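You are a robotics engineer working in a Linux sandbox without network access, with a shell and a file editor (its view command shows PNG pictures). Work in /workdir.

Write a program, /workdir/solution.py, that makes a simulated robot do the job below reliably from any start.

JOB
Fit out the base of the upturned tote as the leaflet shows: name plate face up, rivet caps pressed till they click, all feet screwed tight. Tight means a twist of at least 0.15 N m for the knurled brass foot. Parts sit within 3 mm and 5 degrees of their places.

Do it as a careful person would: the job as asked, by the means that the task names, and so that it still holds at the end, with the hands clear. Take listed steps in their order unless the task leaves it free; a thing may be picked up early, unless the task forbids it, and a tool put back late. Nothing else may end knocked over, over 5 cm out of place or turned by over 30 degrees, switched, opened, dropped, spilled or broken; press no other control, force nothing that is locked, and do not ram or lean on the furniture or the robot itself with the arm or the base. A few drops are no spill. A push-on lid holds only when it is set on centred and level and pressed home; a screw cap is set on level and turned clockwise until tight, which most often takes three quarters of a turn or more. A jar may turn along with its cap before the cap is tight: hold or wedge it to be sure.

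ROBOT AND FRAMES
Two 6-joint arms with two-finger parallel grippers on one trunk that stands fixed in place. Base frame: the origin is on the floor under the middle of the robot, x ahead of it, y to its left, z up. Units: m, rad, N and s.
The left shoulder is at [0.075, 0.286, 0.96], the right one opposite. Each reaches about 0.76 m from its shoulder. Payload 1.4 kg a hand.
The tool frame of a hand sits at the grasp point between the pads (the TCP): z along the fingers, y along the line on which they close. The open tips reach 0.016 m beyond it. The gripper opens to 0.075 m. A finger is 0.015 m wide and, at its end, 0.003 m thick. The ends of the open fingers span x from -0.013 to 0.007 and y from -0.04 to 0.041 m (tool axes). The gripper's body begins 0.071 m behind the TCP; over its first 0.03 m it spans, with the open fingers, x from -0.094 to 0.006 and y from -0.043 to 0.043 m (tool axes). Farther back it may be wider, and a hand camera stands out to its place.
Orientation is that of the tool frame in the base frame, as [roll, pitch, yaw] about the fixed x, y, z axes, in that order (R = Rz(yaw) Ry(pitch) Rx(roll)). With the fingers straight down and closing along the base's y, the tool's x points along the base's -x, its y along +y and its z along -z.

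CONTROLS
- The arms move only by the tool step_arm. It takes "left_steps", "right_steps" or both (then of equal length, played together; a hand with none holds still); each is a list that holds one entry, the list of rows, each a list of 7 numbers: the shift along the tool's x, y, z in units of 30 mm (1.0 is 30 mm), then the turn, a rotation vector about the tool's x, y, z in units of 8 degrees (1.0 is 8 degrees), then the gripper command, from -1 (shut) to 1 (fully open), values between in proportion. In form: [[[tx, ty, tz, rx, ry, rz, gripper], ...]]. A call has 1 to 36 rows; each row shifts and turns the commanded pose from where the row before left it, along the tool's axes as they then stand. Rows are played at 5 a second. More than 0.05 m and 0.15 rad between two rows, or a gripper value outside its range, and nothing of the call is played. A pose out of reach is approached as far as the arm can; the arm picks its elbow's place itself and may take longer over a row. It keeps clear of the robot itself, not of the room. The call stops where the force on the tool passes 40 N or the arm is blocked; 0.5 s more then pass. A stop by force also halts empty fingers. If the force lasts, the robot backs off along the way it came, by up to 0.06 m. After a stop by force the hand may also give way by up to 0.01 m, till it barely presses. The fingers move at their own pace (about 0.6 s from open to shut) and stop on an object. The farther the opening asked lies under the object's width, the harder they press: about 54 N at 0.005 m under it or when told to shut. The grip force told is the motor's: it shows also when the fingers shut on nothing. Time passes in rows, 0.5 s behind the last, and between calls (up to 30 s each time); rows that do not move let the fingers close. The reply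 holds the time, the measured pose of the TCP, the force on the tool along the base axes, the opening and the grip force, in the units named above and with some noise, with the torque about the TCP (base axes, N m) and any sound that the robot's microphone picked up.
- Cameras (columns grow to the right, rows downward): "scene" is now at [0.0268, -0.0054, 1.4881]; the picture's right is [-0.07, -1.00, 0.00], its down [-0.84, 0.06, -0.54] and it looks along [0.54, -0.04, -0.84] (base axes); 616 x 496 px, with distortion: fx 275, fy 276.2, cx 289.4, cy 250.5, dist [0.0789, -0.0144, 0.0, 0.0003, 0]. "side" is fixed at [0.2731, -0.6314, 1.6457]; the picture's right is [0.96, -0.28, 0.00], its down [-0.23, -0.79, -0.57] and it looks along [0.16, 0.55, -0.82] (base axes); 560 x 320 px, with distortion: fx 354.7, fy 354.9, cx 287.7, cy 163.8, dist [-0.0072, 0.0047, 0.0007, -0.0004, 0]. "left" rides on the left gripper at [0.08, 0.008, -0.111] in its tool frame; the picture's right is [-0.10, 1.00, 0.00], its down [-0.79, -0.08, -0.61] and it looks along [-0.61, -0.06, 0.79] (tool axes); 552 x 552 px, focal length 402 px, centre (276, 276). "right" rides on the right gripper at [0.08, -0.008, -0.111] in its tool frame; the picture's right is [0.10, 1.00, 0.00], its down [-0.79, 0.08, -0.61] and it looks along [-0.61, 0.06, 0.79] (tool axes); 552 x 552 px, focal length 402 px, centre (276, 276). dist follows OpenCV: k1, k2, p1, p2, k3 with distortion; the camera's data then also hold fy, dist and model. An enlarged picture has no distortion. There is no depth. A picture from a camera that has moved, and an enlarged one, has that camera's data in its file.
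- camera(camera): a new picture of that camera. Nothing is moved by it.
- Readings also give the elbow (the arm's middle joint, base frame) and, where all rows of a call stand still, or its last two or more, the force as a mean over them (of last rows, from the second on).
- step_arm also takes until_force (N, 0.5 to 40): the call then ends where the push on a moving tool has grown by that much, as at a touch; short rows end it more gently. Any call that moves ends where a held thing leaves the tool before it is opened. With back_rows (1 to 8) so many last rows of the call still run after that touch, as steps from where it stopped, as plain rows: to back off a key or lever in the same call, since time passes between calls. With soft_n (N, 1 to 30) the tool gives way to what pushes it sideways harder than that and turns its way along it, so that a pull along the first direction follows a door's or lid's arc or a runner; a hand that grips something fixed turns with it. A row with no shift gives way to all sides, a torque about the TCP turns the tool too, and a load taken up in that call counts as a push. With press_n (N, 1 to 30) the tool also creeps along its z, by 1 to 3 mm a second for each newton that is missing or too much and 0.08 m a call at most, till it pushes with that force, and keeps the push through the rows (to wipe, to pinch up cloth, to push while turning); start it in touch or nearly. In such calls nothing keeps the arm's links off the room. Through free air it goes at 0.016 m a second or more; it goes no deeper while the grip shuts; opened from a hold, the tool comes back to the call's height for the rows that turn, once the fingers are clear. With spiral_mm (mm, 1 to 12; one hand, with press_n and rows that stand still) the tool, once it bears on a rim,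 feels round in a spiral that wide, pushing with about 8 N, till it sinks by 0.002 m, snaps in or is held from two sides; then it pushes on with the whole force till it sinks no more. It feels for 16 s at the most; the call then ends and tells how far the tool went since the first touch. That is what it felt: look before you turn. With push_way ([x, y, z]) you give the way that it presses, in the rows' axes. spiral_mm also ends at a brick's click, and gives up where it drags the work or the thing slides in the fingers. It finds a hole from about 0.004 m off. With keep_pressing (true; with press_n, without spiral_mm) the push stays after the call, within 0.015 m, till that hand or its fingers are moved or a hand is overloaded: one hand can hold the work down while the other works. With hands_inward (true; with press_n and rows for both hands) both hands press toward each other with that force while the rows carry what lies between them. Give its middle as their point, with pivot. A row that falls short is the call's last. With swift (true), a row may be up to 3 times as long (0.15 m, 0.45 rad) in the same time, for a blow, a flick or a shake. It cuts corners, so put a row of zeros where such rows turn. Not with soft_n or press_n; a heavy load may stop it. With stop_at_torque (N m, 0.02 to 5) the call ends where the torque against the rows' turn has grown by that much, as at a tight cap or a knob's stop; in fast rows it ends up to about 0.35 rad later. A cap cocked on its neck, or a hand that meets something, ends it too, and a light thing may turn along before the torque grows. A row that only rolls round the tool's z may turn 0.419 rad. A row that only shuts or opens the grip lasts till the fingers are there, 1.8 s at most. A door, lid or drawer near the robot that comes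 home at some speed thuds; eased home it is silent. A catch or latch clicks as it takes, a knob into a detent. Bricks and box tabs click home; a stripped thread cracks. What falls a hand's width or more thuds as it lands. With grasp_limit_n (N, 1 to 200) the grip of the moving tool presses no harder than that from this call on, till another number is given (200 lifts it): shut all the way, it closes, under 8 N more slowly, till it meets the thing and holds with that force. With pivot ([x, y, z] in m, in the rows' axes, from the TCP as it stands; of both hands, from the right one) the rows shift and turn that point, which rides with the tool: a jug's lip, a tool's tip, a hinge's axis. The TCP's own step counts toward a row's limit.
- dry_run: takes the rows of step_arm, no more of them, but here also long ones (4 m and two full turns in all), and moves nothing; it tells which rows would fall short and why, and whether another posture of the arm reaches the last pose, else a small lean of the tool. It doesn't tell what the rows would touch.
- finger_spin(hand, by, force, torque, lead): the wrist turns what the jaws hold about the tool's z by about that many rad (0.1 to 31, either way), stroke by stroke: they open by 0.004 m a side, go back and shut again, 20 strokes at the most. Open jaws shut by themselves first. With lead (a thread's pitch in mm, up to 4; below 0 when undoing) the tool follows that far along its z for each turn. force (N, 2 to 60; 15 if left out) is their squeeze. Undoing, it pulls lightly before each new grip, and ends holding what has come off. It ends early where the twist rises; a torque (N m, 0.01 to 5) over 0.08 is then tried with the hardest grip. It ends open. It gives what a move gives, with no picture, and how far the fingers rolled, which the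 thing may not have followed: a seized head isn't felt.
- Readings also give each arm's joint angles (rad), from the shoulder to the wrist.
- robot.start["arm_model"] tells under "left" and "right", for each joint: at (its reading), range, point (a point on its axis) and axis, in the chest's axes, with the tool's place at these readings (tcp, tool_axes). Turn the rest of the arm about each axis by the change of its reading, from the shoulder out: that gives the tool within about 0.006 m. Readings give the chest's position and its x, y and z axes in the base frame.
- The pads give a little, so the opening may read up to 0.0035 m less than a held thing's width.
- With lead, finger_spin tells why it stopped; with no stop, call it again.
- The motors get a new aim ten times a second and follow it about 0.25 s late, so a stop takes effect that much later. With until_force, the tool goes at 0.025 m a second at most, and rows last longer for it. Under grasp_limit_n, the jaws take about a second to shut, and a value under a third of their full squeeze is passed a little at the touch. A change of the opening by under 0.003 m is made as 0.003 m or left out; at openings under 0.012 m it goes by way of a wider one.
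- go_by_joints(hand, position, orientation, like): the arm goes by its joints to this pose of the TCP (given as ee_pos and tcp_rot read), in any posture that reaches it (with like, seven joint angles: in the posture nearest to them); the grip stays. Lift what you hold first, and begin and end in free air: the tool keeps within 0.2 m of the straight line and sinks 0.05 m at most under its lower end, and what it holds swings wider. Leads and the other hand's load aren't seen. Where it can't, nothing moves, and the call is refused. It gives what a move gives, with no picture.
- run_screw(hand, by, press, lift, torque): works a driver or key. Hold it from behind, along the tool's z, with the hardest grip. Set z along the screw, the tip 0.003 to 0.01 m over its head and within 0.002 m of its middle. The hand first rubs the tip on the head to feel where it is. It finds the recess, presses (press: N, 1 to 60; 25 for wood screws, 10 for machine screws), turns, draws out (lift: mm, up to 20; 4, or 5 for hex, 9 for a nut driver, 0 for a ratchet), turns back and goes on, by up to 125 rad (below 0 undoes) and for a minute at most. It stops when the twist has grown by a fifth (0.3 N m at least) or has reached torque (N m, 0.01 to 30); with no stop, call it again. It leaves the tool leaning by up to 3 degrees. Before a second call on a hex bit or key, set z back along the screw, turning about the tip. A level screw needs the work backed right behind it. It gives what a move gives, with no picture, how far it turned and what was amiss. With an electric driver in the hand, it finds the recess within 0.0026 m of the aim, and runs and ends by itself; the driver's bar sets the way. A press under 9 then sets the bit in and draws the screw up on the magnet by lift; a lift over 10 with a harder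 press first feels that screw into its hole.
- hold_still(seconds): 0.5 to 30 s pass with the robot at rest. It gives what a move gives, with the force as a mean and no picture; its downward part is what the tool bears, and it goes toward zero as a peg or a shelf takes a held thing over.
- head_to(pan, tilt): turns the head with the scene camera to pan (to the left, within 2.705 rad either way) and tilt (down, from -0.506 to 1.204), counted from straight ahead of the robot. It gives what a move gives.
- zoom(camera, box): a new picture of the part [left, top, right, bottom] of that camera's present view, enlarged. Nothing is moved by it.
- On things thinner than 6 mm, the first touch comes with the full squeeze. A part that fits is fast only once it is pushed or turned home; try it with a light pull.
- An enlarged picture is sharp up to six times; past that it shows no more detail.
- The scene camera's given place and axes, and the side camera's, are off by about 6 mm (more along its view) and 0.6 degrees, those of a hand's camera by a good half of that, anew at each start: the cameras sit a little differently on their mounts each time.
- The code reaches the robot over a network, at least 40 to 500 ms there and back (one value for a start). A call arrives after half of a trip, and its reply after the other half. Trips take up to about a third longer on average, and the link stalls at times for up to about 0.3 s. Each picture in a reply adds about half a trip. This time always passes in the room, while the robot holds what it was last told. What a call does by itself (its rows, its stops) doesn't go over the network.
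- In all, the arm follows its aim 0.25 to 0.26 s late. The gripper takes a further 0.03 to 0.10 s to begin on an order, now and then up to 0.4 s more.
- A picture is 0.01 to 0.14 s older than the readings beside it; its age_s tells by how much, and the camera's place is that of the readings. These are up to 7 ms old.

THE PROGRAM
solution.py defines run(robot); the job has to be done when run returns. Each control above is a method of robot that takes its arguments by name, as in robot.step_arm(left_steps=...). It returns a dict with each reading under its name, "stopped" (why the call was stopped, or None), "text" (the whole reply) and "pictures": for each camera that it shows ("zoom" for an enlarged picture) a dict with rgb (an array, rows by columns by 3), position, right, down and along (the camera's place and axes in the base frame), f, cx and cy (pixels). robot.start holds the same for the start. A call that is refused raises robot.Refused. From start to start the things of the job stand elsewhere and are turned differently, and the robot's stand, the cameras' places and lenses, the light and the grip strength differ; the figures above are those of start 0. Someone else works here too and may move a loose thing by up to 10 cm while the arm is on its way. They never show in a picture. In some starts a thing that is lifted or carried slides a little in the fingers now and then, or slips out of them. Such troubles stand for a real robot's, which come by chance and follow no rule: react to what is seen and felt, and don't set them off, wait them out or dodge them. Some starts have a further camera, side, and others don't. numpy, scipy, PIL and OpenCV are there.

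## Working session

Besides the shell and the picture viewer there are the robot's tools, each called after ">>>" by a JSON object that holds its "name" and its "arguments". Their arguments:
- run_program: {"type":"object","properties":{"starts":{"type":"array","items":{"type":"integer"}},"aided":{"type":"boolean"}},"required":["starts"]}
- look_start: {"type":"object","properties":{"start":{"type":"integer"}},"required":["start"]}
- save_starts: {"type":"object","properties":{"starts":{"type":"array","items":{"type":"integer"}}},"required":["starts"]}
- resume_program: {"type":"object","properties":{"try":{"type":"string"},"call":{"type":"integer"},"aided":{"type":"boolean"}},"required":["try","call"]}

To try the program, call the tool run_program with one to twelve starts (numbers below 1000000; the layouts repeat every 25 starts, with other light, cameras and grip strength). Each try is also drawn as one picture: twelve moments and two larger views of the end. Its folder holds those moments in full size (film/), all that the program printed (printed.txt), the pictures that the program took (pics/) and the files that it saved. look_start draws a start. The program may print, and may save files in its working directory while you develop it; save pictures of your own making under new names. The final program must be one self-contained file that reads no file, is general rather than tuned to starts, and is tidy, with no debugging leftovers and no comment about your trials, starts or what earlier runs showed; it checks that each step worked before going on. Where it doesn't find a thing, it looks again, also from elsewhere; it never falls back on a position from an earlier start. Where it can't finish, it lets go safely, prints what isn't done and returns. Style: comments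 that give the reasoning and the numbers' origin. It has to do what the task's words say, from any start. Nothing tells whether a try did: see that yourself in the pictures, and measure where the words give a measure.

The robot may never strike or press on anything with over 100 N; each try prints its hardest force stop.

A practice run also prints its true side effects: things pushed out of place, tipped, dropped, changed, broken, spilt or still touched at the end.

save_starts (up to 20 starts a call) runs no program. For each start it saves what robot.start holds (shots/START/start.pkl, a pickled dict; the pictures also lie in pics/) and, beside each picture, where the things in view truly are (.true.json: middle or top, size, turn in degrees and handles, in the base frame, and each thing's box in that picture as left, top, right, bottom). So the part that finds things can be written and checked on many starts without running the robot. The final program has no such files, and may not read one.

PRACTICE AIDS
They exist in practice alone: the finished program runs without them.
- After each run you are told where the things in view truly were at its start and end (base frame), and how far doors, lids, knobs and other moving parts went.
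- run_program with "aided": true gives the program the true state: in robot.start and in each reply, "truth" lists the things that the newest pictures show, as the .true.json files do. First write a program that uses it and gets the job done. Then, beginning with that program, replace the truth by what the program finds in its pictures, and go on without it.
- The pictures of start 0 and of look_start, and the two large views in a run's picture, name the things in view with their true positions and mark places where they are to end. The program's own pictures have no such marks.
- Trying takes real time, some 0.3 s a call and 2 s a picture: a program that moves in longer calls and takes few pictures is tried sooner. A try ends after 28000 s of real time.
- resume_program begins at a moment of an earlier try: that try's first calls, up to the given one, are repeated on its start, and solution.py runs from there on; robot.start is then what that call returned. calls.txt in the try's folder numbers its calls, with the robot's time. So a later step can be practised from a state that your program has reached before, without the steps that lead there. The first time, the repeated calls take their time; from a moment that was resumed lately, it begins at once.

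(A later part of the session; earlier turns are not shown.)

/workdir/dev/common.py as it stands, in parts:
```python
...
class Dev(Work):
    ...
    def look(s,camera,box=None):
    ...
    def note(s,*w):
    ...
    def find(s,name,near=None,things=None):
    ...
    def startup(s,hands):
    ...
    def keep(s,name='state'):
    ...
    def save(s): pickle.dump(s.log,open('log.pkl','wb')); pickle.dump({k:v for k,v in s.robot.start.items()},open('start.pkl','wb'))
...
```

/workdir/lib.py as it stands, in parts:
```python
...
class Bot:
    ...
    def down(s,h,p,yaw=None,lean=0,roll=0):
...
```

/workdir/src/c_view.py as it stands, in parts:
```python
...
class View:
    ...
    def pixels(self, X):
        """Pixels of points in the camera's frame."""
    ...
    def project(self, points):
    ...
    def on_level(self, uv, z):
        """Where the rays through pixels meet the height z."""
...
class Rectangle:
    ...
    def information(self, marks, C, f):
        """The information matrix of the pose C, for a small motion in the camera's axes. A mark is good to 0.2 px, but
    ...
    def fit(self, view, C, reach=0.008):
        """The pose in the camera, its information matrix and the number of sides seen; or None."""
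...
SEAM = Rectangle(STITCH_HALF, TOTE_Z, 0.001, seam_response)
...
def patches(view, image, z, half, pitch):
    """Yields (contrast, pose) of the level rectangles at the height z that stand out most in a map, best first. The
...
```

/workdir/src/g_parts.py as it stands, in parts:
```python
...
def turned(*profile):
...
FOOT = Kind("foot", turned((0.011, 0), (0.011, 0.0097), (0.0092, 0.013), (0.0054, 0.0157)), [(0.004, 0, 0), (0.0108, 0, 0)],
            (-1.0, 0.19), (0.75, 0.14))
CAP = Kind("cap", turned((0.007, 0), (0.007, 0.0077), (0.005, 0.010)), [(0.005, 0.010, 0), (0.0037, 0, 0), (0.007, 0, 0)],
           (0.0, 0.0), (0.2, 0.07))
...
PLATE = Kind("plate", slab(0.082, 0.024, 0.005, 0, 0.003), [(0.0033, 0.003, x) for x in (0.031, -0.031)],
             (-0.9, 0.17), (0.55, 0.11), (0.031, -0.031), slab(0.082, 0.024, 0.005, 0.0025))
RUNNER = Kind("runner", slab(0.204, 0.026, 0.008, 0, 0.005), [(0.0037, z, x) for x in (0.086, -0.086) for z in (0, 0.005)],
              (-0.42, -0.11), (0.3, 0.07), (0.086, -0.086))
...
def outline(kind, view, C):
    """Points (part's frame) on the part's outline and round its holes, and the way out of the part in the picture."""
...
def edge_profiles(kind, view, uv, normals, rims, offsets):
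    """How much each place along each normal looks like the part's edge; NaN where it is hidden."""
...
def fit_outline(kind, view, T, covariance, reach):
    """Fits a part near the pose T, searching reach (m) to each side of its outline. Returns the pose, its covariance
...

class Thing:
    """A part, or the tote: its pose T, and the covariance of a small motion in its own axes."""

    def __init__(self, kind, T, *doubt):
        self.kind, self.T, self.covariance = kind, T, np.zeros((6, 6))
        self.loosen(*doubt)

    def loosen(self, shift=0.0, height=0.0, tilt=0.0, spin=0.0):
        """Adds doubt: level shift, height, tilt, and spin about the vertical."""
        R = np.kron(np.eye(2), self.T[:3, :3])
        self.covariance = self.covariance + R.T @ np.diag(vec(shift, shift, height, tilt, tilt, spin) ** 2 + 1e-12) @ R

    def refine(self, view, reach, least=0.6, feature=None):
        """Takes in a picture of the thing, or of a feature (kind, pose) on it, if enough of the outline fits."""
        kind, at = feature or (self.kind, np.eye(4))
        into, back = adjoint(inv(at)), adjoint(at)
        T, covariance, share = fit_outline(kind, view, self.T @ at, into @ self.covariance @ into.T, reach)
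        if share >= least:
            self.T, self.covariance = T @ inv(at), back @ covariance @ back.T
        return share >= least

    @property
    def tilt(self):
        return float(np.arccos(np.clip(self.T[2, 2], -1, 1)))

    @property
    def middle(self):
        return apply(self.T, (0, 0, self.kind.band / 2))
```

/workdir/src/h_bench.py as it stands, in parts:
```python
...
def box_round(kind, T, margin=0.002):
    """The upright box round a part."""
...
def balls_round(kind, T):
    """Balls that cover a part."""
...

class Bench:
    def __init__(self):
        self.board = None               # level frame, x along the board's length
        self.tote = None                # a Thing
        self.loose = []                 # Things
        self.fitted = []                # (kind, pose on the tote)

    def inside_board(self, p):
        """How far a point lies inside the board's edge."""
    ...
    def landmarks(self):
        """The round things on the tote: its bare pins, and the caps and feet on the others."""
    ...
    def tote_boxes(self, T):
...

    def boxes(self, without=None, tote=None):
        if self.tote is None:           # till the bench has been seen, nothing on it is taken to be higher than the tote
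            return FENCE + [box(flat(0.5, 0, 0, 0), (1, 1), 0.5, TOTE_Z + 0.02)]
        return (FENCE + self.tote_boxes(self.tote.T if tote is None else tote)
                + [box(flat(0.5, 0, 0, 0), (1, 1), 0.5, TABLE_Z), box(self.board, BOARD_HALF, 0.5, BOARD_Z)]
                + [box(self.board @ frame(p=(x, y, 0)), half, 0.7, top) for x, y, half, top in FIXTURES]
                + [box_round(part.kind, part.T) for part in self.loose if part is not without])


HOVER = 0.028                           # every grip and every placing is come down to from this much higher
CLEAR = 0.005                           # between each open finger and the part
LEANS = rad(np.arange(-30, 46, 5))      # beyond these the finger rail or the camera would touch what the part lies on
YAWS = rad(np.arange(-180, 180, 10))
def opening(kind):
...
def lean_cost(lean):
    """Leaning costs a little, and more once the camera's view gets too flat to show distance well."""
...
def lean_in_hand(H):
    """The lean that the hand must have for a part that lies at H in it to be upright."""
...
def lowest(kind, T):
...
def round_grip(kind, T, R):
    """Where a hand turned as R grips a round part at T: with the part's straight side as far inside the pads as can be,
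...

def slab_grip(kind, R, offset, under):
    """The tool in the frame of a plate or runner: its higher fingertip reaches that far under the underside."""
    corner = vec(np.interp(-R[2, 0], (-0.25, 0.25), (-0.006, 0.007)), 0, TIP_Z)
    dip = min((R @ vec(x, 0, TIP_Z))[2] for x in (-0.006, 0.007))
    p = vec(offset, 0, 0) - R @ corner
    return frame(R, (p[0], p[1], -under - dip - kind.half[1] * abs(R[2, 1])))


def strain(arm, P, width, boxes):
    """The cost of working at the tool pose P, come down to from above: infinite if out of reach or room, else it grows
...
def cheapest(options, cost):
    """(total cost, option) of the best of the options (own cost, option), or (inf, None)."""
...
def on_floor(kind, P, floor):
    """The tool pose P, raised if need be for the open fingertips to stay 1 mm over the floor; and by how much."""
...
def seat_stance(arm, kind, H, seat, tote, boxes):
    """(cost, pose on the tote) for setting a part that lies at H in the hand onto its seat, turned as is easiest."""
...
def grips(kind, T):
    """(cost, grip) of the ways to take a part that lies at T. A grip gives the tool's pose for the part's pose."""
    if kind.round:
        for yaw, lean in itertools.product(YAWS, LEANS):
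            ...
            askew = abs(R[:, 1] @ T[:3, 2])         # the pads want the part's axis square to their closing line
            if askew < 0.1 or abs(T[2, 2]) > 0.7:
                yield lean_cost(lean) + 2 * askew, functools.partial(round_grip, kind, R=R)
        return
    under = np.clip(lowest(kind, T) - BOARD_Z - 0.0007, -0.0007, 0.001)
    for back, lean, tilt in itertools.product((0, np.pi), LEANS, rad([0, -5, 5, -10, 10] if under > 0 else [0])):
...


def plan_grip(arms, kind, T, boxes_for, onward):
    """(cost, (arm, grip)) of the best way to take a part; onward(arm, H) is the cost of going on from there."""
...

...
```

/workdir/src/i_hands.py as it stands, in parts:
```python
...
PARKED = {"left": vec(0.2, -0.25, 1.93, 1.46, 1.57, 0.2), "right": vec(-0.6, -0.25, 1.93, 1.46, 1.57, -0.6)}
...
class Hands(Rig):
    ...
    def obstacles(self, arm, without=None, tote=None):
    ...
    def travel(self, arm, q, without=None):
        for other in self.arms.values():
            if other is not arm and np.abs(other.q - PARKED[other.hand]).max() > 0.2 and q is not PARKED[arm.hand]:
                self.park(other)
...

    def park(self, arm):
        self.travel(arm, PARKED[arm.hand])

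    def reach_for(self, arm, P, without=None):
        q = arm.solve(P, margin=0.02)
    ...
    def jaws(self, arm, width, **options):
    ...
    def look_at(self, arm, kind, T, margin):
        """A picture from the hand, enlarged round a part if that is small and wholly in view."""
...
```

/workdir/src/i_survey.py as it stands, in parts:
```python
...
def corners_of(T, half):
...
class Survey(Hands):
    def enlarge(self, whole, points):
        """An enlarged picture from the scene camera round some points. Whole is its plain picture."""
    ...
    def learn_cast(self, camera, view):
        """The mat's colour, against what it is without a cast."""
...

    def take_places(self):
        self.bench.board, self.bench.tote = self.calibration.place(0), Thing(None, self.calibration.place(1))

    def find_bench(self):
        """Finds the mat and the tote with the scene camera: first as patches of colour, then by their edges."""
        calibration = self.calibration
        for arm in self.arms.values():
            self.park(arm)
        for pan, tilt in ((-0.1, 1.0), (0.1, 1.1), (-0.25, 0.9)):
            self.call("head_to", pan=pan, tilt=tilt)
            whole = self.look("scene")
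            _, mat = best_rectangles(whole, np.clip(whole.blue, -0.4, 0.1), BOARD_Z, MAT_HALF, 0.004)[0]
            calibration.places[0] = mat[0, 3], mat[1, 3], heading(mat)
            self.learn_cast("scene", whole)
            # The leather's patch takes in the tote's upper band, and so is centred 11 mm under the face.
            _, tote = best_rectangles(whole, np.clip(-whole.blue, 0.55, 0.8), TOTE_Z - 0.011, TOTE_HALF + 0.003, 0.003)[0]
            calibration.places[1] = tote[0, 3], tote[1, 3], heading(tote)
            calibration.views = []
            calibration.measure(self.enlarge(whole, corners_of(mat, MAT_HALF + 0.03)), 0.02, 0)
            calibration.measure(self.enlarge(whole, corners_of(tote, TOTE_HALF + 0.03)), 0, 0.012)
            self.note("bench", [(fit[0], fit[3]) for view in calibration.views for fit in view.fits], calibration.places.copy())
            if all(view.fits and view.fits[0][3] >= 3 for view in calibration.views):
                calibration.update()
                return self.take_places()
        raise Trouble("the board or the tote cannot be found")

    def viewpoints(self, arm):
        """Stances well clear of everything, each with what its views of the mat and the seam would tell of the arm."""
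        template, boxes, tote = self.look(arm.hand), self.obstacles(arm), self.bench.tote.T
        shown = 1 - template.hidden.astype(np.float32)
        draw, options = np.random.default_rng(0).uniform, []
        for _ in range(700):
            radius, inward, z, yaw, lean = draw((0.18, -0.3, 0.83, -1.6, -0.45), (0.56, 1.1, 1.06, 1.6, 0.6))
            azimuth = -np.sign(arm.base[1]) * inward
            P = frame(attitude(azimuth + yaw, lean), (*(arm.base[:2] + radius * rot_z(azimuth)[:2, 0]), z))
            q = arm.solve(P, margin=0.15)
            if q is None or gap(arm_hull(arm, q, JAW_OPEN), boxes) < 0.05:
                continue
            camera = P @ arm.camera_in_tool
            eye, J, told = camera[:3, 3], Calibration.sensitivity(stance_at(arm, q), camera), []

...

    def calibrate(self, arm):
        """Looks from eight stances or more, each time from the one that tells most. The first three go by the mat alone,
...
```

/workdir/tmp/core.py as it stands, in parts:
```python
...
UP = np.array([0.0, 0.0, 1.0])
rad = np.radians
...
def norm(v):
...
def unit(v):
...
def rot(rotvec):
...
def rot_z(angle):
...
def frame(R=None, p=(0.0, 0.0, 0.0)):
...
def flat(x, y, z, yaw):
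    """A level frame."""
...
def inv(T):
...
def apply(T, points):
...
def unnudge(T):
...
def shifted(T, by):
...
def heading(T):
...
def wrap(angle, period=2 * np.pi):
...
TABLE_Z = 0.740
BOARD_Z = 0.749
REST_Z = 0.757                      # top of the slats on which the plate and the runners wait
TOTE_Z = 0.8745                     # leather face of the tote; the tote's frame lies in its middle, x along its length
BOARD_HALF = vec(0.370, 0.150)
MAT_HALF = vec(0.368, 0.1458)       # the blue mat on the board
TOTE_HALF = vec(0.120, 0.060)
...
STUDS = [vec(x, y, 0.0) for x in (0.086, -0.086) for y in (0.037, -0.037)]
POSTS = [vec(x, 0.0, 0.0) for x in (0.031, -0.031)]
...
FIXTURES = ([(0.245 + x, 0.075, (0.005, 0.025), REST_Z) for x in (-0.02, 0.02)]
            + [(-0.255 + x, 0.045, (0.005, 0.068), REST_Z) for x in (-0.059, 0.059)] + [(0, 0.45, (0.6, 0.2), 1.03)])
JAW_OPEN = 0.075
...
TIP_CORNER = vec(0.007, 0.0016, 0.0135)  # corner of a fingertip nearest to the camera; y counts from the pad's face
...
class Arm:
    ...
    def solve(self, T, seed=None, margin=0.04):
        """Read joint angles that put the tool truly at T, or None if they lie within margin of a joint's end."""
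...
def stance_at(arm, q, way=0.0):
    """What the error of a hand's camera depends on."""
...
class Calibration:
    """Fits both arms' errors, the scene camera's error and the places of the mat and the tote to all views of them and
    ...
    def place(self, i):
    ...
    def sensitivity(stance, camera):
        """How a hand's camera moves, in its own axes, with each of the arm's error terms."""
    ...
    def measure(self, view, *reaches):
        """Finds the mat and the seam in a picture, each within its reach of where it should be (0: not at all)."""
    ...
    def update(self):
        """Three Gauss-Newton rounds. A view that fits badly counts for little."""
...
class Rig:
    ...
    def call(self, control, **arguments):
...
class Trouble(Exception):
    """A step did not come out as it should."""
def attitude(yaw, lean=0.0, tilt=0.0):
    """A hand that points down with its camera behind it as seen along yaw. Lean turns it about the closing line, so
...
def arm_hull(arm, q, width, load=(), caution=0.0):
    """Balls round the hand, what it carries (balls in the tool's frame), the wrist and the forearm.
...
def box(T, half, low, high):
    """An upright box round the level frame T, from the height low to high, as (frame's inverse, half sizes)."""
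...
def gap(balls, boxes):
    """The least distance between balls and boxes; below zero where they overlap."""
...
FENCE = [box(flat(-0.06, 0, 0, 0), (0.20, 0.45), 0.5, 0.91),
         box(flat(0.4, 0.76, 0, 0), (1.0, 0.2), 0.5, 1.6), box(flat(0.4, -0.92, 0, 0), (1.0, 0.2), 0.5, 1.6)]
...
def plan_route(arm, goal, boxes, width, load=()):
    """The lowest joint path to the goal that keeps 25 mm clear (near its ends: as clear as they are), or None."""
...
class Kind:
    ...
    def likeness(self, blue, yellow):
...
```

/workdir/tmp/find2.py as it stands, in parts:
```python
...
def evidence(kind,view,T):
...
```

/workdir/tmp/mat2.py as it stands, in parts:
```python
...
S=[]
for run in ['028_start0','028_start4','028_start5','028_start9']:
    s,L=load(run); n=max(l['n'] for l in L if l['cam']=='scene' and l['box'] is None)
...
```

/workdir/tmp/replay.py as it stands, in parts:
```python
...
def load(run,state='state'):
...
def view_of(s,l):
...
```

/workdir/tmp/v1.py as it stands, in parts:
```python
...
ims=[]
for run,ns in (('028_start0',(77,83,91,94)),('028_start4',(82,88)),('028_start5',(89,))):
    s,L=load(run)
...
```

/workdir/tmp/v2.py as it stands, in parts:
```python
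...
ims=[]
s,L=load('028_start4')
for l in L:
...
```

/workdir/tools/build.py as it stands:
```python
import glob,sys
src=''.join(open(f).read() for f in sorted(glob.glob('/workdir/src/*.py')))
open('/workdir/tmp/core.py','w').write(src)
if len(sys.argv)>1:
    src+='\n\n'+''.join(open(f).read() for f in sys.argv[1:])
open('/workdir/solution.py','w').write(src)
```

View /workdir/tmp/a.png

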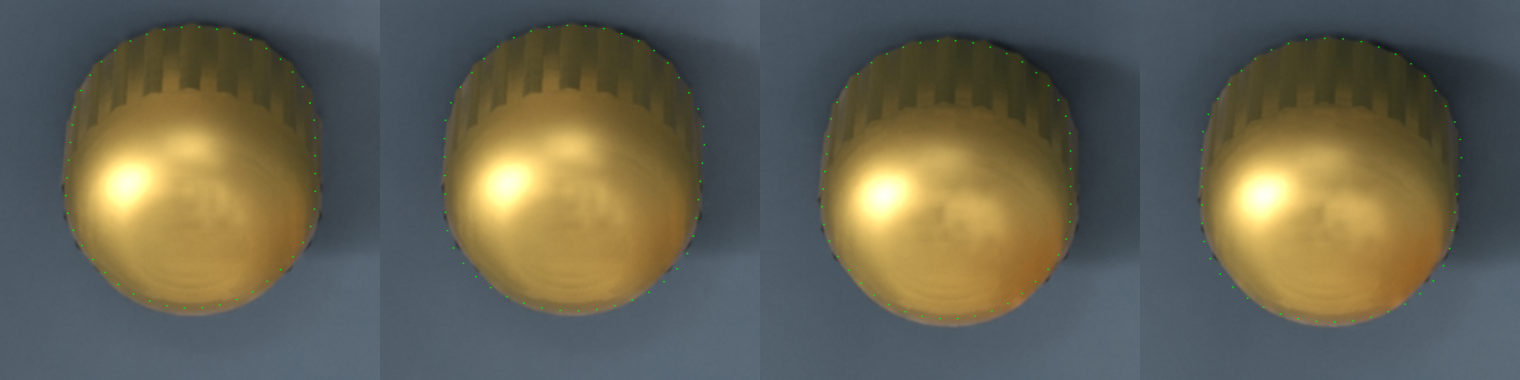

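```bash
cd /workdir && python3 - <<'E'
s=open('src/g_parts.py').read()
s=s.replace('''class Thing:''','''def evidence(kind, view, T):
    """How well a picture bears out the pose T: +1 for an outline that is sharp all round and -1 for none, and as much
    again for the rims, which tell apart postures that have the same outline. Shadows and sheen are not sharp."""
    C = inv(view.T) @ T
    points, normals, rims = outline(kind, view, C)
    offsets = max(0.7, 0.0003 * view.f / max(C[2, 3], 0.05)) * np.arange(-4, 4.1, 0.5)
    profiles = edge_profiles(kind, view, view.pixels(apply(C, points)), normals, rims, offsets)
    sharp = profiles[:, 6:11].max(1) - 1.3 * np.maximum(profiles[:, :4].mean(1), profiles[:, -4:].mean(1))
    return float(np.nansum(np.clip(sharp / 0.03, 0, 2) - 1) / (~rims).sum())


class Thing:''')
open('src/g_parts.py','w').write(s)

s=open('src/h_bench.py').read()
old=s[s.index("    def boxes(self, without=None"):s.index("HOVER = 0.028")]
new='''    def small_boxes(self, without=None):
        return ([box(self.board @ frame(p=(x, y, 0)), half, 0.7, top) for x, y, half, top in FIXTURES]
                + [box_round(part.kind, part.T) for part in self.loose if part is not without])

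    def boxes(self, without=None, tote=None):
        if self.tote is None:           # till the bench has been seen, nothing on it is taken to be higher than the tote
            return FENCE + [box(flat(0.5, 0, 0, 0), (1, 1), 0.5, TOTE_Z + 0.02)]
        return (FENCE + [box(flat(0.5, 0, 0, 0), (1, 1), 0.5, TABLE_Z), box(self.board, BOARD_HALF, 0.5, BOARD_Z)]
                + self.tote_boxes(self.tote.T if tote is None else tote) + self.small_boxes(without))

    def missing(self):
        """The kinds of which not all parts have been found."""
        found = [part.kind for part in self.loose] + [kind for kind, _ in self.fitted]
        return [kind for kind, seats in STEPS.items() if found.count(kind) < len(seats)]

    def behind_tote(self, eyes, points):
        """For each eye and each point, whether the tote stands between them."""
        eyes, points = apply(inv(self.tote.T), eyes)[:, None], apply(inv(self.tote.T), points)
        hidden = False
        for z in (0.005, -0.03, -0.065, -0.1):
            t = (z - points[:, 2:]) / np.maximum(eyes[..., 2:] - points[:, 2:], 1e-3)
            hidden = hidden | (t > 0.0)[..., 0] & (np.abs(points + t * (eyes - points))[..., :2] < TOTE_HALF + 0.004).all(-1)
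        return hidden & (points[:, 2] < -0.01)

    def postures(self, kind, T):
        """How a part seen near T may lie, as (how usual that is, orientation, height of what it lies on, doubt of tilt)."""
        inside = self.inside_board(T[:3, 3])
        floors = [TOTE_Z] if T[2, 3] > 0.85 else [BOARD_Z] * (inside > -0.008) + [TABLE_Z] * (inside < 0.002)
        if not kind.round:
            return [(0.0, rot_z(heading(T)), floor, 0.01) for floor in floors + [REST_Z] * (BOARD_Z in floors)]
        postures = [(0.15, np.eye(3), floor, 0.006) for floor in floors] + [(0.0, rot([np.pi, 0, 0]), floor, 0.006) for floor in floors]
        postures += [(0.0, rot_z(yaw) @ rot([0, rad(95), 0]), floors[0], 0.15) for yaw in YAWS[::3]]
        if -0.02 < inside < 0.006:      # with one side on the board and the other on the table, a foot leans by 33 degrees
            p = apply(inv(self.board), T[:3, 3])
            axis = np.argmin(BOARD_HALF - np.abs(p[:2]))
            postures.append((0.05, rot(np.cross(UP, self.board[:3, axis]) * np.sign(p[axis]) * rad(33)), TABLE_Z, 0.08))
        return postures

    def recognise(self, kind, view, near):
        """(evidence, Thing) for the posture that best suits a picture of a part whose middle is seen toward near."""
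        eye = view.T[:3, 3]

        def onto(T, floor):             # along the line of sight
            ray = apply(T, (0, 0, kind.height / 2)) - eye
            return shifted(T, ray * (floor - lowest(kind, T)) / ray[2])

        results = []
        for usual, R, floor, tilt in self.postures(kind, near):
            part = Thing(kind, onto(frame(R, near[:3, 3] - R[:, 2] * kind.height / 2), floor), 0.004, 0.003, tilt,
                         tilt if kind.round else 0.03)
            T, _, _ = fit_outline(kind, view, part.T, part.covariance, 0.008)
            score = usual + evidence(kind, view, T) - ((lowest(kind, T) - floor) / 0.015) ** 2
            R = T[:3, :3] if tilt > 0.05 else R if kind.round else rot_z(heading(T))
            results.append((score, Thing(kind, onto(frame(R, T[:3, 3]), floor), 0.001, 0.0005, tilt / 2, tilt / 2)))
        return max(results, key=lambda result: result[0])


'''
s=s.replace(old,new)
s=s.replace('''class Bench:''','''# The leaflet's steps in their order, with the seats on the tote. A foot's seat is where it sits before it is turned.
STEPS = {PLATE: [frame()], CAP: [frame(p=post + PLATE.height * UP) for post in POSTS],
         RUNNER: [frame(p=(0, stud[1], 0)) for stud in STUDS[:2]], FOOT: [frame(p=stud + 0.0085 * UP) for stud in STUDS]}


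class Bench:''')
s=s.replace("under = np.clip(lowest(kind, T) - BOARD_Z - 0.0007, -0.0007, 0.001)","under = 0.001 if abs(lowest(kind, T) - REST_Z) < 0.003 else -0.0007")
s=s[:s.index("def plan_grip(")]
s+='''def stroke(arm, foot, boxes):
    """(cost, lean, first yaw, last yaw) of the best clockwise stroke on a foot; the longer and more upright the better."""
    azimuth = np.arctan2(*(foot[:3, 3] - arm.base)[1::-1])
    yaws = azimuth + YAWS[::-1]
    best = (np.inf, None, None, None)
    for lean in sorted(LEANS[3:-1], key=abs):
        if lean_cost(lean) + 1 > best[0]:
            break
        G = inv(foot) @ round_grip(FOOT, foot, attitude(0, lean))
        costs = np.array([strain(arm, foot @ frame(rot_z(yaw)) @ G, opening(FOOT), boxes) for yaw in yaws])
        for first, steps in itertools.product(range(len(yaws)), range(3, 16)):
            if first + steps < len(yaws):
                cost = lean_cost(lean) + np.sqrt(15 / steps) + costs[first:first + steps + 1].max()
                best = min(best, (cost, lean, yaws[first], yaws[first + steps]), key=lambda entry: entry[0])
    return best


class Plan:
    """The best way to get a part to a seat: straight there, or first to a free spot on the mat. That serves to pass it to
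    the other arm, to take it anew at a better lean, and to turn it over, since the hand can lean through 75 degrees
    between taking and setting down: from upside down onto its side, and from its side onto its underside."""
    DETOUR = 1.5                        # the cost of setting a part down and taking it again

    def __init__(self, boxes, bench, part, seat):
        self.boxes, self.bench, self.part, self.kind, self.seat = boxes, bench, part, part.kind, seat
        self.known = {}

    def recall(self, work, arm, H):
        key = work.__name__, arm, round(lean_in_hand(H) / rad(2.5)) if self.kind.round else H.round(3).tobytes()
        if key not in self.known:
            self.known[key] = work(arm, H)
        return self.known[key][0]

    def seating(self, arm, H):
        return seat_stance(arm, self.kind, H, self.seat, self.bench.tote.T, self.boxes[arm])

    def taking(self, T, onward):
        """(cost, (arm, grip)) of the best way to take the part at T and go on with it."""
        def cost(arm, grip):
            P = grip(T)
            own = strain(arm, P, opening(self.kind), self.boxes[arm])
            return own + self.recall(onward, arm, inv(P) @ T) if np.isfinite(own) else own

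        near = [arm for arm in self.boxes if norm((T[:3, 3] - arm.base)[:2]) < 0.67 + self.kind.half[0]]
        return cheapest([(own, (arm, grip)) for own, grip in grips(self.kind, T) for arm in near], cost)

    @functools.cached_property
    def spots(self):
        """(cost from there on, pose) of some roomy places on the mat, in easy reach of the arm nearest to the seat."""
        bench, kind = self.bench, self.kind
        things = bench.tote_boxes(bench.tote.T) + bench.small_boxes(self.part)
        goal = (bench.tote.T @ self.seat)[:3, 3]
        bases = sorted((arm.base for arm in self.boxes), key=lambda base: norm(base - goal))
        places = []
        for x, y, yaw in itertools.product(np.arange(-0.33, 0.34, 0.03), np.arange(-0.12, 0.13, 0.03),
                                           [0.0] if kind.round else rad([0, 30, -30])):
            T = bench.board @ flat(x, y, 0, yaw)
            balls = balls_round(kind, T)
            room = min(gap(balls, things), 0.03 + min(bench.inside_board(p) for p in balls[:, :3]) - kind.half[1])
            seating, fetching = (norm((T[:3, 3] - base)[:2]) for base in (bases[0], min(bases, key=lambda b: norm(b - self.part.T[:3, 3]))))
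            if room > 0.035 or not kind.round and room > 0.012:
                places.append((3 * abs(seating - 0.36) + 3 * abs(fetching - 0.36) + 10 * max(0.0, 0.08 - room), T))
        chosen = []
        for own, T in sorted(places, key=lambda place: place[0]):
            if len(chosen) < 6 and all(norm(unnudge(inv(T) @ other) * (1, 1, 1, 0, 0, 0.1)) > 0.05 for _, other in chosen):
                chosen.append((own / 3 + self.taking(T, self.seating)[0], T))
        return chosen

    def resting(self, arm, H):
        """(cost, the part's pose) for setting it down."""
        kind, options = self.kind, []

        def cost(S, again):
            P, short = on_floor(kind, S @ inv(H), BOARD_Z)
            if short > 0.006:
                return np.inf
            total = 100 * short + strain(arm, P, opening(kind), self.boxes[arm])
            if again is not None and np.isfinite(total):
                total += min(2.0, strain(arm, round_grip(kind, S, again), opening(kind), self.boxes[arm]))
            return total

        for onward, spot in self.spots:
            if not kind.round:
                options += [(onward, (spot @ flat(0, 0, 0, turn), None)) for turn in (0, np.pi)]
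                continue
            for lean in LEANS:
                tilt = wrap(lean - lean_in_hand(H))
                rest = 0.0 if abs(tilt) < rad(45) else np.pi / 2
                if abs(tilt) < rad(125):    # it tips into the nearest steady posture, the more surely the nearer that is
                    own = onward + 0.2 * lean_cost(lean) + 2 * abs(abs(tilt) - rest) + self.DETOUR * (rest > 0)
                    for yaw in YAWS[::2]:
                        S = frame(attitude(yaw, lean) @ H[:3, :3], spot[:3, 3])
                        again = attitude(yaw, LEANS[0 if tilt > 0 else -1]) if rest else None
                        options.append((own, (shifted(S, (BOARD_Z - lowest(kind, S)) * UP), again)))
        total, option = cheapest(options, cost)
        return self.DETOUR + total, option and option[0]

    def going_on(self, arm, H):
        """(cost, (whether to the seat, pose on the tote or on the mat)) for a part that lies at H in the hand."""
        cost, S = self.seating(arm, H)
        detour = self.resting(arm, H) if cost > self.DETOUR + 1 else (np.inf, None)
        return (cost, (True, S)) if cost <= detour[0] else (detour[0], (False, detour[1]))
'''
open('src/h_bench.py','w').write(s)
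E
grep -n "tilt" src/h_bench.py | head -30
```

```text
74:        """How a part seen near T may lie, as (how usual that is, orientation, height of what it lies on, doubt of tilt)."""
96:        for usual, R, floor, tilt in self.postures(kind, near):
97:            part = Thing(kind, onto(frame(R, near[:3, 3] - R[:, 2] * kind.height / 2), floor), 0.004, 0.003, tilt,
98:                         tilt if kind.round else 0.03)
101:            R = T[:3, :3] if tilt > 0.05 else R if kind.round else rot_z(heading(T))
102:            results.append((score, Thing(kind, onto(frame(R, T[:3, 3]), floor), 0.001, 0.0005, tilt / 2, tilt / 2)))
210:    for back, lean, tilt in itertools.product((0, np.pi), LEANS, rad([0, -5, 5, -10, 10] if under > 0 else [0])):
212:            G = slab_grip(kind, attitude(back, lean, tilt), offset, under)
213:            yield lean_cost(lean) + 4 * abs(tilt) + 150 * offset ** 2, lambda T, G=G: T @ G
302:                tilt = wrap(lean - lean_in_hand(H))
303:                rest = 0.0 if abs(tilt) < rad(45) else np.pi / 2
304:                if abs(tilt) < rad(125):    # it tips into the nearest steady posture, the more surely the nearer that is
305:                    own = onward + 0.2 * lean_cost(lean) + 2 * abs(abs(tilt) - rest) + self.DETOUR * (rest > 0)
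308:                        again = attitude(yaw, LEANS[0 if tilt > 0 else -1]) if rest else None
```

```bash
cd /workdir && python3 - <<'E'
s=open('src/h_bench.py').read()
old=s[s.index("                rest = 0.0 if abs(tilt)"):s.index("        total, option = cheapest(options, cost)\n        return self.DETOUR")]
new='''                quarters = int(abs(tilt) > rad(45)) + int(abs(tilt) > rad(125))     # the steady posture that it tips into
                own = onward + 0.2 * lean_cost(lean) + 2 * abs(abs(tilt) - quarters * np.pi / 2) + 1.5 * self.DETOUR * quarters
                for yaw in YAWS[::2]:
                    S = frame(attitude(yaw, lean) @ H[:3, :3], spot[:3, 3])
                    again = attitude(yaw, LEANS[0 if tilt > 0 else -1]) if quarters else None
                    options.append((own, (shifted(S, (BOARD_Z - lowest(kind, S)) * UP), again)))
'''
s=s.replace(old,new)
s=s.replace('''            if askew < 0.1 or abs(T[2, 2]) > 0.7:
                yield lean_cost(lean) + 2 * askew,''','''            if askew < (0.3 if abs(T[2, 2]) > 0.7 else 0.15):
                yield lean_cost(lean) + 4 * askew,''')
s=s.replace('''def slab_grip(''','''def squared(kind, H):
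    """How a part at H comes to lie when the pads close on it: midway between them and, if round, square to them."""
    middle = frame(p=(0.0 if kind.round else inv(H)[0, 3], 0, kind.band / 2))
    M = H @ middle
    turn = rot(np.cross(H[:3, 2], unit(H[:3, 2] * (1, 0, 1)))) if kind.round else np.eye(3)
    return frame(turn @ M[:3, :3], M[:3, 3] * (1, 0, 1)) @ inv(middle)


def slab_grip(''')
s=s.replace("self.recall(onward, arm, inv(P) @ T)","self.recall(onward, arm, squared(self.kind, inv(P) @ T))")
open('src/h_bench.py','w').write(s)

s=open('src/i_survey.py').read()
old=s[s.index("    def take_places(self):"):s.index("    def calibrate(self, arm):")]
new='''    def take_places(self):
        self.bench.board, self.bench.tote = self.calibration.place(0), Thing(None, self.calibration.place(1))

    def overview(self, pan=-0.1, tilt=1.0):
        for arm in self.arms.values():
            self.park(arm)
        self.call("head_to", pan=pan, tilt=tilt)
        return self.look("scene")

    @staticmethod
    def leather_patch(whole):
        """Roughly where the tote is. The patch takes in its upper band, and so is centred 11 mm under the face."""
        leather = np.clip((-whole.blue - 0.55) / 0.25, 0, 1)
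        return shifted(next(patches(whole, leather, TOTE_Z - 0.011, TOTE_HALF + 0.003, 0.003))[1], 0.011 * UP)

    def find_bench(self):
        """Finds the mat and the tote with the scene camera: first as patches of colour, then by their edges."""
        calibration = self.calibration
        for pan, tilt in ((-0.1, 1.0), (0.1, 1.1), (-0.25, 0.9)):
            whole = self.overview(pan, tilt)
            _, mat = next(patches(whole, np.clip((whole.blue + 0.4) / 0.5, 0, 1), BOARD_Z, MAT_HALF, 0.004))
            calibration.places[0] = mat[0, 3], mat[1, 3], heading(mat)
            self.learn_cast("scene", whole)
            tote = self.leather_patch(whole)
            calibration.places[1] = tote[0, 3], tote[1, 3], heading(tote)
            calibration.views = []
            calibration.measure(self.enlarge(whole, corners_of(mat, MAT_HALF + 0.03)), 0.02, 0)
            calibration.measure(self.enlarge(whole, corners_of(tote, TOTE_HALF + 0.03)), 0, 0.012)
            self.note("bench", [(fit[0], fit[3]) for view in calibration.views for fit in view.fits], calibration.places.copy())
            if all(view.fits and view.fits[0][3] >= 3 for view in calibration.views):
                calibration.update()
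                return self.take_places()
        raise Trouble("the board or the tote cannot be found")

    def find_tote(self, whole):
        """Looks whether the tote is still in its place, and if not, where it is now."""
        before = self.bench.tote.T
        for T in (before, self.leather_patch(whole)):
            view = self.enlarge(whole, corners_of(T, TOTE_HALF + 0.03))
            seam = SEAM.fit(view, inv(view.T) @ T, 0.012)
            if seam and seam[2] >= 3:
                T = view.T @ seam[0]
                middle = view.on_level(view.project(T[:3, 3]), TOTE_Z)
                self.bench.tote = Thing(None, flat(*middle, heading(before) + wrap(heading(T) - heading(before), np.pi)))
                self.last_eye = None
                return

    @functools.cached_property
    def stances(self):
        """(arm, joint angles, camera's pose) drawn from all over the arms' reach, to choose views from."""
        draw, stances = np.random.default_rng(0).uniform, []
        for arm in list(self.arms.values()) * 2500:
            radius, inward, z, yaw, lean = draw((0.16, -0.5, 0.80, -2.2, -0.45), (0.62, 1.1, 1.06, 2.2, 0.8))
            azimuth = -np.sign(arm.base[1]) * inward
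            P = frame(attitude(azimuth + yaw, lean), (*(arm.base[:2] + radius * rot_z(azimuth)[:2, 0]), z))
            q = arm.solve(P, margin=0.12)
            if q is not None:
                stances.append((arm, q, P @ arm.camera_in_tool))
        return stances

    def in_sight(self, cameras, points):
        """For each pose of a hand's camera and each point: whether it shows, from no flatter than 30 degrees. The open
        fingers and their rail hide what lies under 0.17 of the focal length above the picture's middle, but for a gap."""
        rays = points - cameras[:, None, :3, 3]
        x, y, z = np.moveaxis(rays @ cameras[:, :3, :3], -1, 0)
        free = (np.abs(x) < 0.62 * z) & (y > -0.62 * z) & (y < np.where(np.abs(x) < 0.17 * z, 0.3, -0.17) * z)
        steep = -rays[..., 2] > 0.5 * np.linalg.norm(rays, axis=-1)
        return free & steep & ~self.bench.behind_tote(cameras[:, :3, 3], points)

    def go_to_view(self, merits):
        """Takes the best stance that is clear of everything, and returns its arm and its place in the list."""
        for i in np.argsort(-merits)[:300]:
            arm, q, _ = self.stances[i]
            if np.isfinite(merits[i]) and gap(arm_hull(arm, q, JAW_OPEN), self.obstacles(arm)) > 0.025:
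                if plan_route(arm, q, self.obstacles(arm), JAW_OPEN) is not None:
                    self.travel(arm, q)
                    self.jaws(arm, JAW_OPEN)
                    return arm, i
        return None, None

    def viewpoints(self, arm):
        """Stances well clear of everything, each with what its views of the mat and the seam would tell of the arm."""
        boxes, options = self.obstacles(arm), []
        for _, q, camera in [stance for stance in self.stances if stance[0] is arm][:900]:
            if q[2] < 0.7 or gap(arm_hull(arm, q, JAW_OPEN), boxes) < 0.05:
                continue
            eye, J, told = camera[:3, 3], Calibration.sensitivity(stance_at(arm, q), camera), []
            for i, target in enumerate(Calibration.TARGETS):
                points = apply(self.calibration.place(i), target.points[:, 1:])
                X = apply(inv(camera), points)
                marks = np.c_[target.points[:, 0], X[:, :2] / X[:, 2:]][self.in_sight(camera[None], points)[0]]
                told.append(J.T @ target.information(marks, inv(camera) @ self.calibration.place(i), arm.lens[0]) @ J)
            rays = apply(camera @ inv(arm.camera_in_tool), [TIP_CORNER + (0, y, 0) for y in (-0.05, 0.05)]) - eye
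            ground, face = (eye + rays * (z - eye[2]) / np.minimum(rays[:, 2:], -1e-3) for z in (TABLE_Z, TOTE_Z))
            on_leather = (np.abs(apply(inv(self.bench.tote.T), face)[:, :2]) < TOTE_HALF - 0.01).all(1)
            on_wood = [self.bench.inside_board(p) < -0.02 and 0.25 < p[0] < 0.7 and -0.6 < p[1] < 0.4 for p in ground]
            if (on_leather | on_wood & ~self.bench.behind_tote(eye[None], ground)[0]).all():
                told[1] += np.diag([0] * 10 + [1e7] * 3 + [0] * 3)      # the fingertips will show, to 0.3 mm
            options.append((q, told[0], told[0] + told[1]))
        return options

'''
s=s.replace(old,new)
s+='''
    def clues(self, view):
        """(contrast, kind, pose) of the patches in a picture that have the colour and size of a missing part."""
        bench, clues = self.bench, []
        for kind in bench.missing():
            image = cv2.morphologyEx(kind.likeness(view.blue, view.yellow).astype(np.float32), cv2.MORPH_OPEN, np.ones((3, 3)))
            for floor in (BOARD_Z if kind.round else REST_Z, TOTE_Z):
                found = patches(view, image, floor + kind.height / 2, kind.half * (0.7 if kind.round else 0.95),
                                0.0015 if kind.round else 0.003)
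                for contrast, T in itertools.islice(itertools.takewhile(lambda patch: patch[0] > 0.2, found), 30):
                    x, y, _ = apply(inv(bench.board), T[:3, 3])
                    over_tote = (np.abs(apply(inv(bench.tote.T), T[:3, 3])[:2]) < TOTE_HALF).all()
                    if (over_tote if floor == TOTE_Z else abs(x) < 0.5 and -0.215 < y < 0.24
                            and not bench.behind_tote(view.T[None, :3, 3], T[None, :3, 3]).any()):
                        clues.append((contrast, kind, T))
        return clues

    def inspect(self, kind, T):
        """Looks closely at a place where a part may lie, from a second side if in doubt. Returns whether it was there."""
        cameras = np.array([camera for _, _, camera in self.stances])
        rays = T[:3, 3] - cameras[:, :3, 3]
        distance = np.linalg.norm(rays, axis=1)
        merits = (-5 * np.abs(distance - 0.15 - kind.half[0] / 2) - np.abs(rays[:, 2] / distance + 0.75)
                  - [0.1 * np.abs(q - arm.q).max() for arm, q, _ in self.stances])
        merits[~self.in_sight(cameras, corners_of(shifted(T, -kind.height / 2 * UP), kind.half + 0.008)).all(1)] = -np.inf
        best = (-1.0, None)
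        for _ in range(2):
            arm, i = self.go_to_view(merits)
            if arm is None:
                break
            result = self.bench.recognise(kind, self.look_at(arm, kind, shifted(T, -kind.height / 2 * UP), 0.018), T)
            self.note("inspect", kind.name, arm.hand, round(result[0], 2), result[1].T[:3, 3], round(np.degrees(result[1].tilt)))
            best = max(best, result, key=lambda result: result[0])
            if not 0.25 < best[0] < 0.85:
                break
            merits += np.minimum(np.linalg.norm(rays / distance[:, None] - unit(rays[i]), axis=1), 0.6)
        if best[0] > 0.6 and not self.bench.taken(best[1].middle):
            self.bench.loose.append(best[1])
            return True
        return False

    def search(self):
        """Looks for the missing parts: with the scene camera, then with the hands where the tote has hidden the most.
        The longer a part stays missing, the fainter the clues that are followed up."""
        bench, cameras = self.bench, np.array([camera for _, _, camera in self.stances])
        whole = self.overview()
        self.find_tote(whole)
        view = self.enlarge(whole, corners_of(bench.board, BOARD_HALF + 0.08))
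        grid = apply(bench.board, list(itertools.product(np.arange(-0.46, 0.47, 0.02), np.arange(-0.2, 0.23, 0.02), [0.003])))
        unseen = np.array([1.0 if bench.inside_board(p) > -0.04 else 0.2 for p in grid])
        unseen *= np.where(bench.behind_tote(view.T[None, :3, 3], grid)[0], 1, 0.03)
        clues, tried, shown = [], [], None
        for least in (0.42, 0.42, 0.42, 0.36, 0.36, 0.3, 0.3, 0.25, 0.25, 0.2):
            clues += self.clues(view)
            for contrast, kind, T in sorted(clues, key=lambda clue: -clue[0]):
                fresh = all(other is not kind or norm(T[:2, 3] - p) > 0.012 or contrast > was + 0.15 for was, other, p in tried)
                if contrast > least and kind in bench.missing() and fresh and not bench.taken(T[:3, 3]):
                    tried.append((contrast, kind, T[:2, 3]))
                    self.inspect(kind, T)
            if not bench.missing():
                return
            if shown is None:
                shown = np.vstack([self.in_sight(some, grid) & (np.linalg.norm(grid - some[:, None, :3, 3], axis=-1) < 0.42)
                                   for some in np.array_split(cameras, 20)])
            arm, i = self.go_to_view(shown @ unseen)
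            if arm is None:
                return
            self.note("search", arm.hand, round(shown[i] @ unseen, 1), round(shown.any(0) @ unseen, 1))
            unseen *= np.where(shown[i], 0.1, 1)
            view = self.look(arm.hand)
'''
open('src/i_survey.py','w').write(s)

s=open('src/h_bench.py').read()
s=s.replace('''    def behind_tote(''','''    def taken(self, p):
        """Whether a point lies in a part that is already known, or in a pin."""
        known = [(part.kind, part.T) for part in self.loose] + [(kind, self.tote.T @ at) for kind, at in self.landmarks()]
        return any(gap(np.r_[p, 0][None], [box_round(kind, T, 0.002)]) < 0.002 for kind, T in known)

    def behind_tote(''')
open('src/h_bench.py','w').write(s)

s=open('src/i_hands.py').read()
s=s.replace('''    def park(self, arm):
        self.travel(arm, PARKED[arm.hand])
''','''    def park(self, arm):
        if np.abs(arm.q - PARKED[arm.hand]).max() > 0.2:
            self.travel(arm, PARKED[arm.hand])
''').replace('''            if other is not arm and np.abs(other.q - PARKED[other.hand]).max() > 0.2 and q is not PARKED[arm.hand]:''','''            if other is not arm and q is not PARKED[arm.hand]:''')
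open('src/i_hands.py','w').write(s)
E
cat > dev/t13.py <<'E'
def run(robot):
    s=Dev(robot)
    try:
        t0=time.process_time(); s.startup(['left','right']); print('cpu',time.process_time()-t0); b=s.bench
        b.loose=[]; s.search(); print(s.robot.n,'cpu',time.process_time()-t0,'missing',[k.name for k in b.missing()])
        s.all=list({(t['name'],tuple(t['centre'])):t for l in s.log for t in l['truth']}.values())
        for p in b.loose:
            m=apply(inv(s.off)@p.T,(0,0,p.kind.height/2)); t=s.find(p.kind.name,m,s.all)
            print(p.kind.name,m,((m-t['centre'])*1000).round(1),round(np.degrees(p.tilt)),t['tilt'])
        s.keep('found')
    finally: s.save()
E
python3 tools/build.py dev/common.py dev/t13.py
python3 - <<'E'
import sys; sys.path.insert(0,'/workdir/tmp')
from replay import *
for run in ['028_start0','028_start4','028_start5','028_start9']:
    s,L=load(run); w=view_of(s,L[0]); t0=time.time()
    print(next(patches(w,np.clip((w.blue+0.4)/0.5,0,1),BOARD_Z,MAT_HALF,0.004))[1][:2,3]-s.bench.board[:2,3],s.leather_patch(w)[:3,3]-s.bench.tote.T[:3,3],time.time()-t0)
    print([(round(float(c),2),k.name) for c,k,T in s.clues(view_of(s,L[1]))],time.time()-t0)
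    for l in L:
        if l.get('part'):
            k={k.name:k for k in STEPS}[l['part'][0]]; T=l['part'][1]; e,p=s.bench.recognise(k,view_of(s,l),flat(*apply(T,(0,0,k.height/2)),heading(T)))
            print('  ',k.name,round(e,2),round(np.degrees(p.tilt)),round(np.degrees(np.arccos(T[2,2]))),((p.T-T)[:3,3]*1000).round(1))
t0=time.time(); print(len(s.stances),time.time()-t0); print(len(s.viewpoints(s.arms['left'])),time.time()-t0)
E
```

```text
[-0.006 -0.004] [0.001 0.    0.   ] 0.34967637062072754
[(0.83, 'plate'), (0.22, 'plate'), (0.62, 'cap'), (0.51, 'cap'), (0.22, 'cap'), (0.2, 'cap'), (0.2, 'cap'), (0.8, 'runner'), (0.78, 'runner'), (0.68, 'foot'), (0.67, 'foot'), (0.65, 'foot'), (0.57, 'foot'), (0.23, 'foot'), (0.22, 'foot')] 2.509873867034912
   plate 0.21 0 0 [-0.7  0.   0. ]
   runner 0.94 0 0 [-3.6  2.6  0. ]
   runner 0.87 0 0 [-4.9  3.2  0. ]
   foot 1.34 180 180 [ 2.5 -4.9  0. ]
   foot 1.05 0 0 [-2.  -1.6  0. ]
   foot 0.9 33 32 [-4.8 -1.6  0.6]
   foot 1.06 0 0 [1.1 2.3 0. ]
   cap 1.45 0 0 [ 0.4 -0.2  0. ]
   cap 1.38 0 0 [ 0.6 -2.7  0. ]
[-0.008 -0.005] [-0.001  0.002  0.   ] 0.3396594524383545
[(0.83, 'plate'), (0.3, 'plate'), (0.46, 'cap'), (0.84, 'runner'), (0.8, 'runner'), (0.27, 'runner'), (0.69, 'foot'), (0.68, 'foot'), (0.53, 'foot'), (0.23, 'foot'), (0.22, 'foot'), (0.21, 'foot')] 2.5328259468078613
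   plate 0.23 0 0 [-3.9 -1.3  0. ]
   runner 0.96 0 0 [1.3 2.5 0. ]
   runner 0.86 0 0 [0.7 2.9 0. ]
   foot 1.15 0 0 [0.9 0.9 0. ]
   foot 1.04 0 0 [ 0.2 -0.1  0. ]
   foot 1.01 0 0 [1.7 0.2 0. ]
   cap 1.26 0 0 [-2.9 -3.   0. ]
[-0.004 -0.001] [0.002 0.006 0.   ] 0.3135108947753906
[(0.81, 'plate'), (0.58, 'cap'), (0.46, 'cap'), (0.21, 'cap'), (0.2, 'cap'), (0.8, 'runner'), (0.79, 'runner'), (0.73, 'foot'), (0.72, 'foot'), (0.71, 'foot'), (0.6, 'foot'), (0.2, 'foot')] 2.170088768005371
   plate 0.34 0 0 [ 0.3 -1.4  0. ]
   runner 0.77 0 0 [1.4 0.2 0. ]
   runner 0.66 0 0 [-1.   0.5  0. ]
   foot 1.02 0 0 [ 2.6 -7.9  0. ]
   foot 0.85 31 31 [6.1 4.9 0.3]
   foot 0.14 28 0 [ 0.1 -7.  -3.8]
   foot 1.11 0 0 [ 1.9 -1.   0. ]
   cap 1.26 0 0 [ 1.7 -4.9  0. ]
   cap 1.36 0 0 [ 2.6 -4.1  0. ]
[-0.006  0.001] [0.001 0.002 0.   ] 0.28704833984375
[(0.81, 'plate'), (0.57, 'cap'), (0.82, 'runner'), (0.82, 'runner'), (0.68, 'foot'), (0.65, 'foot')] 2.020331621170044
   plate 0.19 0 0 [-2.7 -0.4 -0. ]
   runner 0.92 0 0 [ 1.6  1.  -0. ]
   runner 0.82 0 0 [-0.8  2.  -0. ]
   foot 1.03 0 0 [ 5.5  1.5 -0. ]
   foot 1.04 0 0 [-1.8  4.2 -0. ]
   foot 0.38 0 0 [-2.2 -0.8 -0. ]
   cap 1.4 0 0 [-1.1 -2.8 -0. ]
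2520 6.897630453109741
512 8.606532573699951
```

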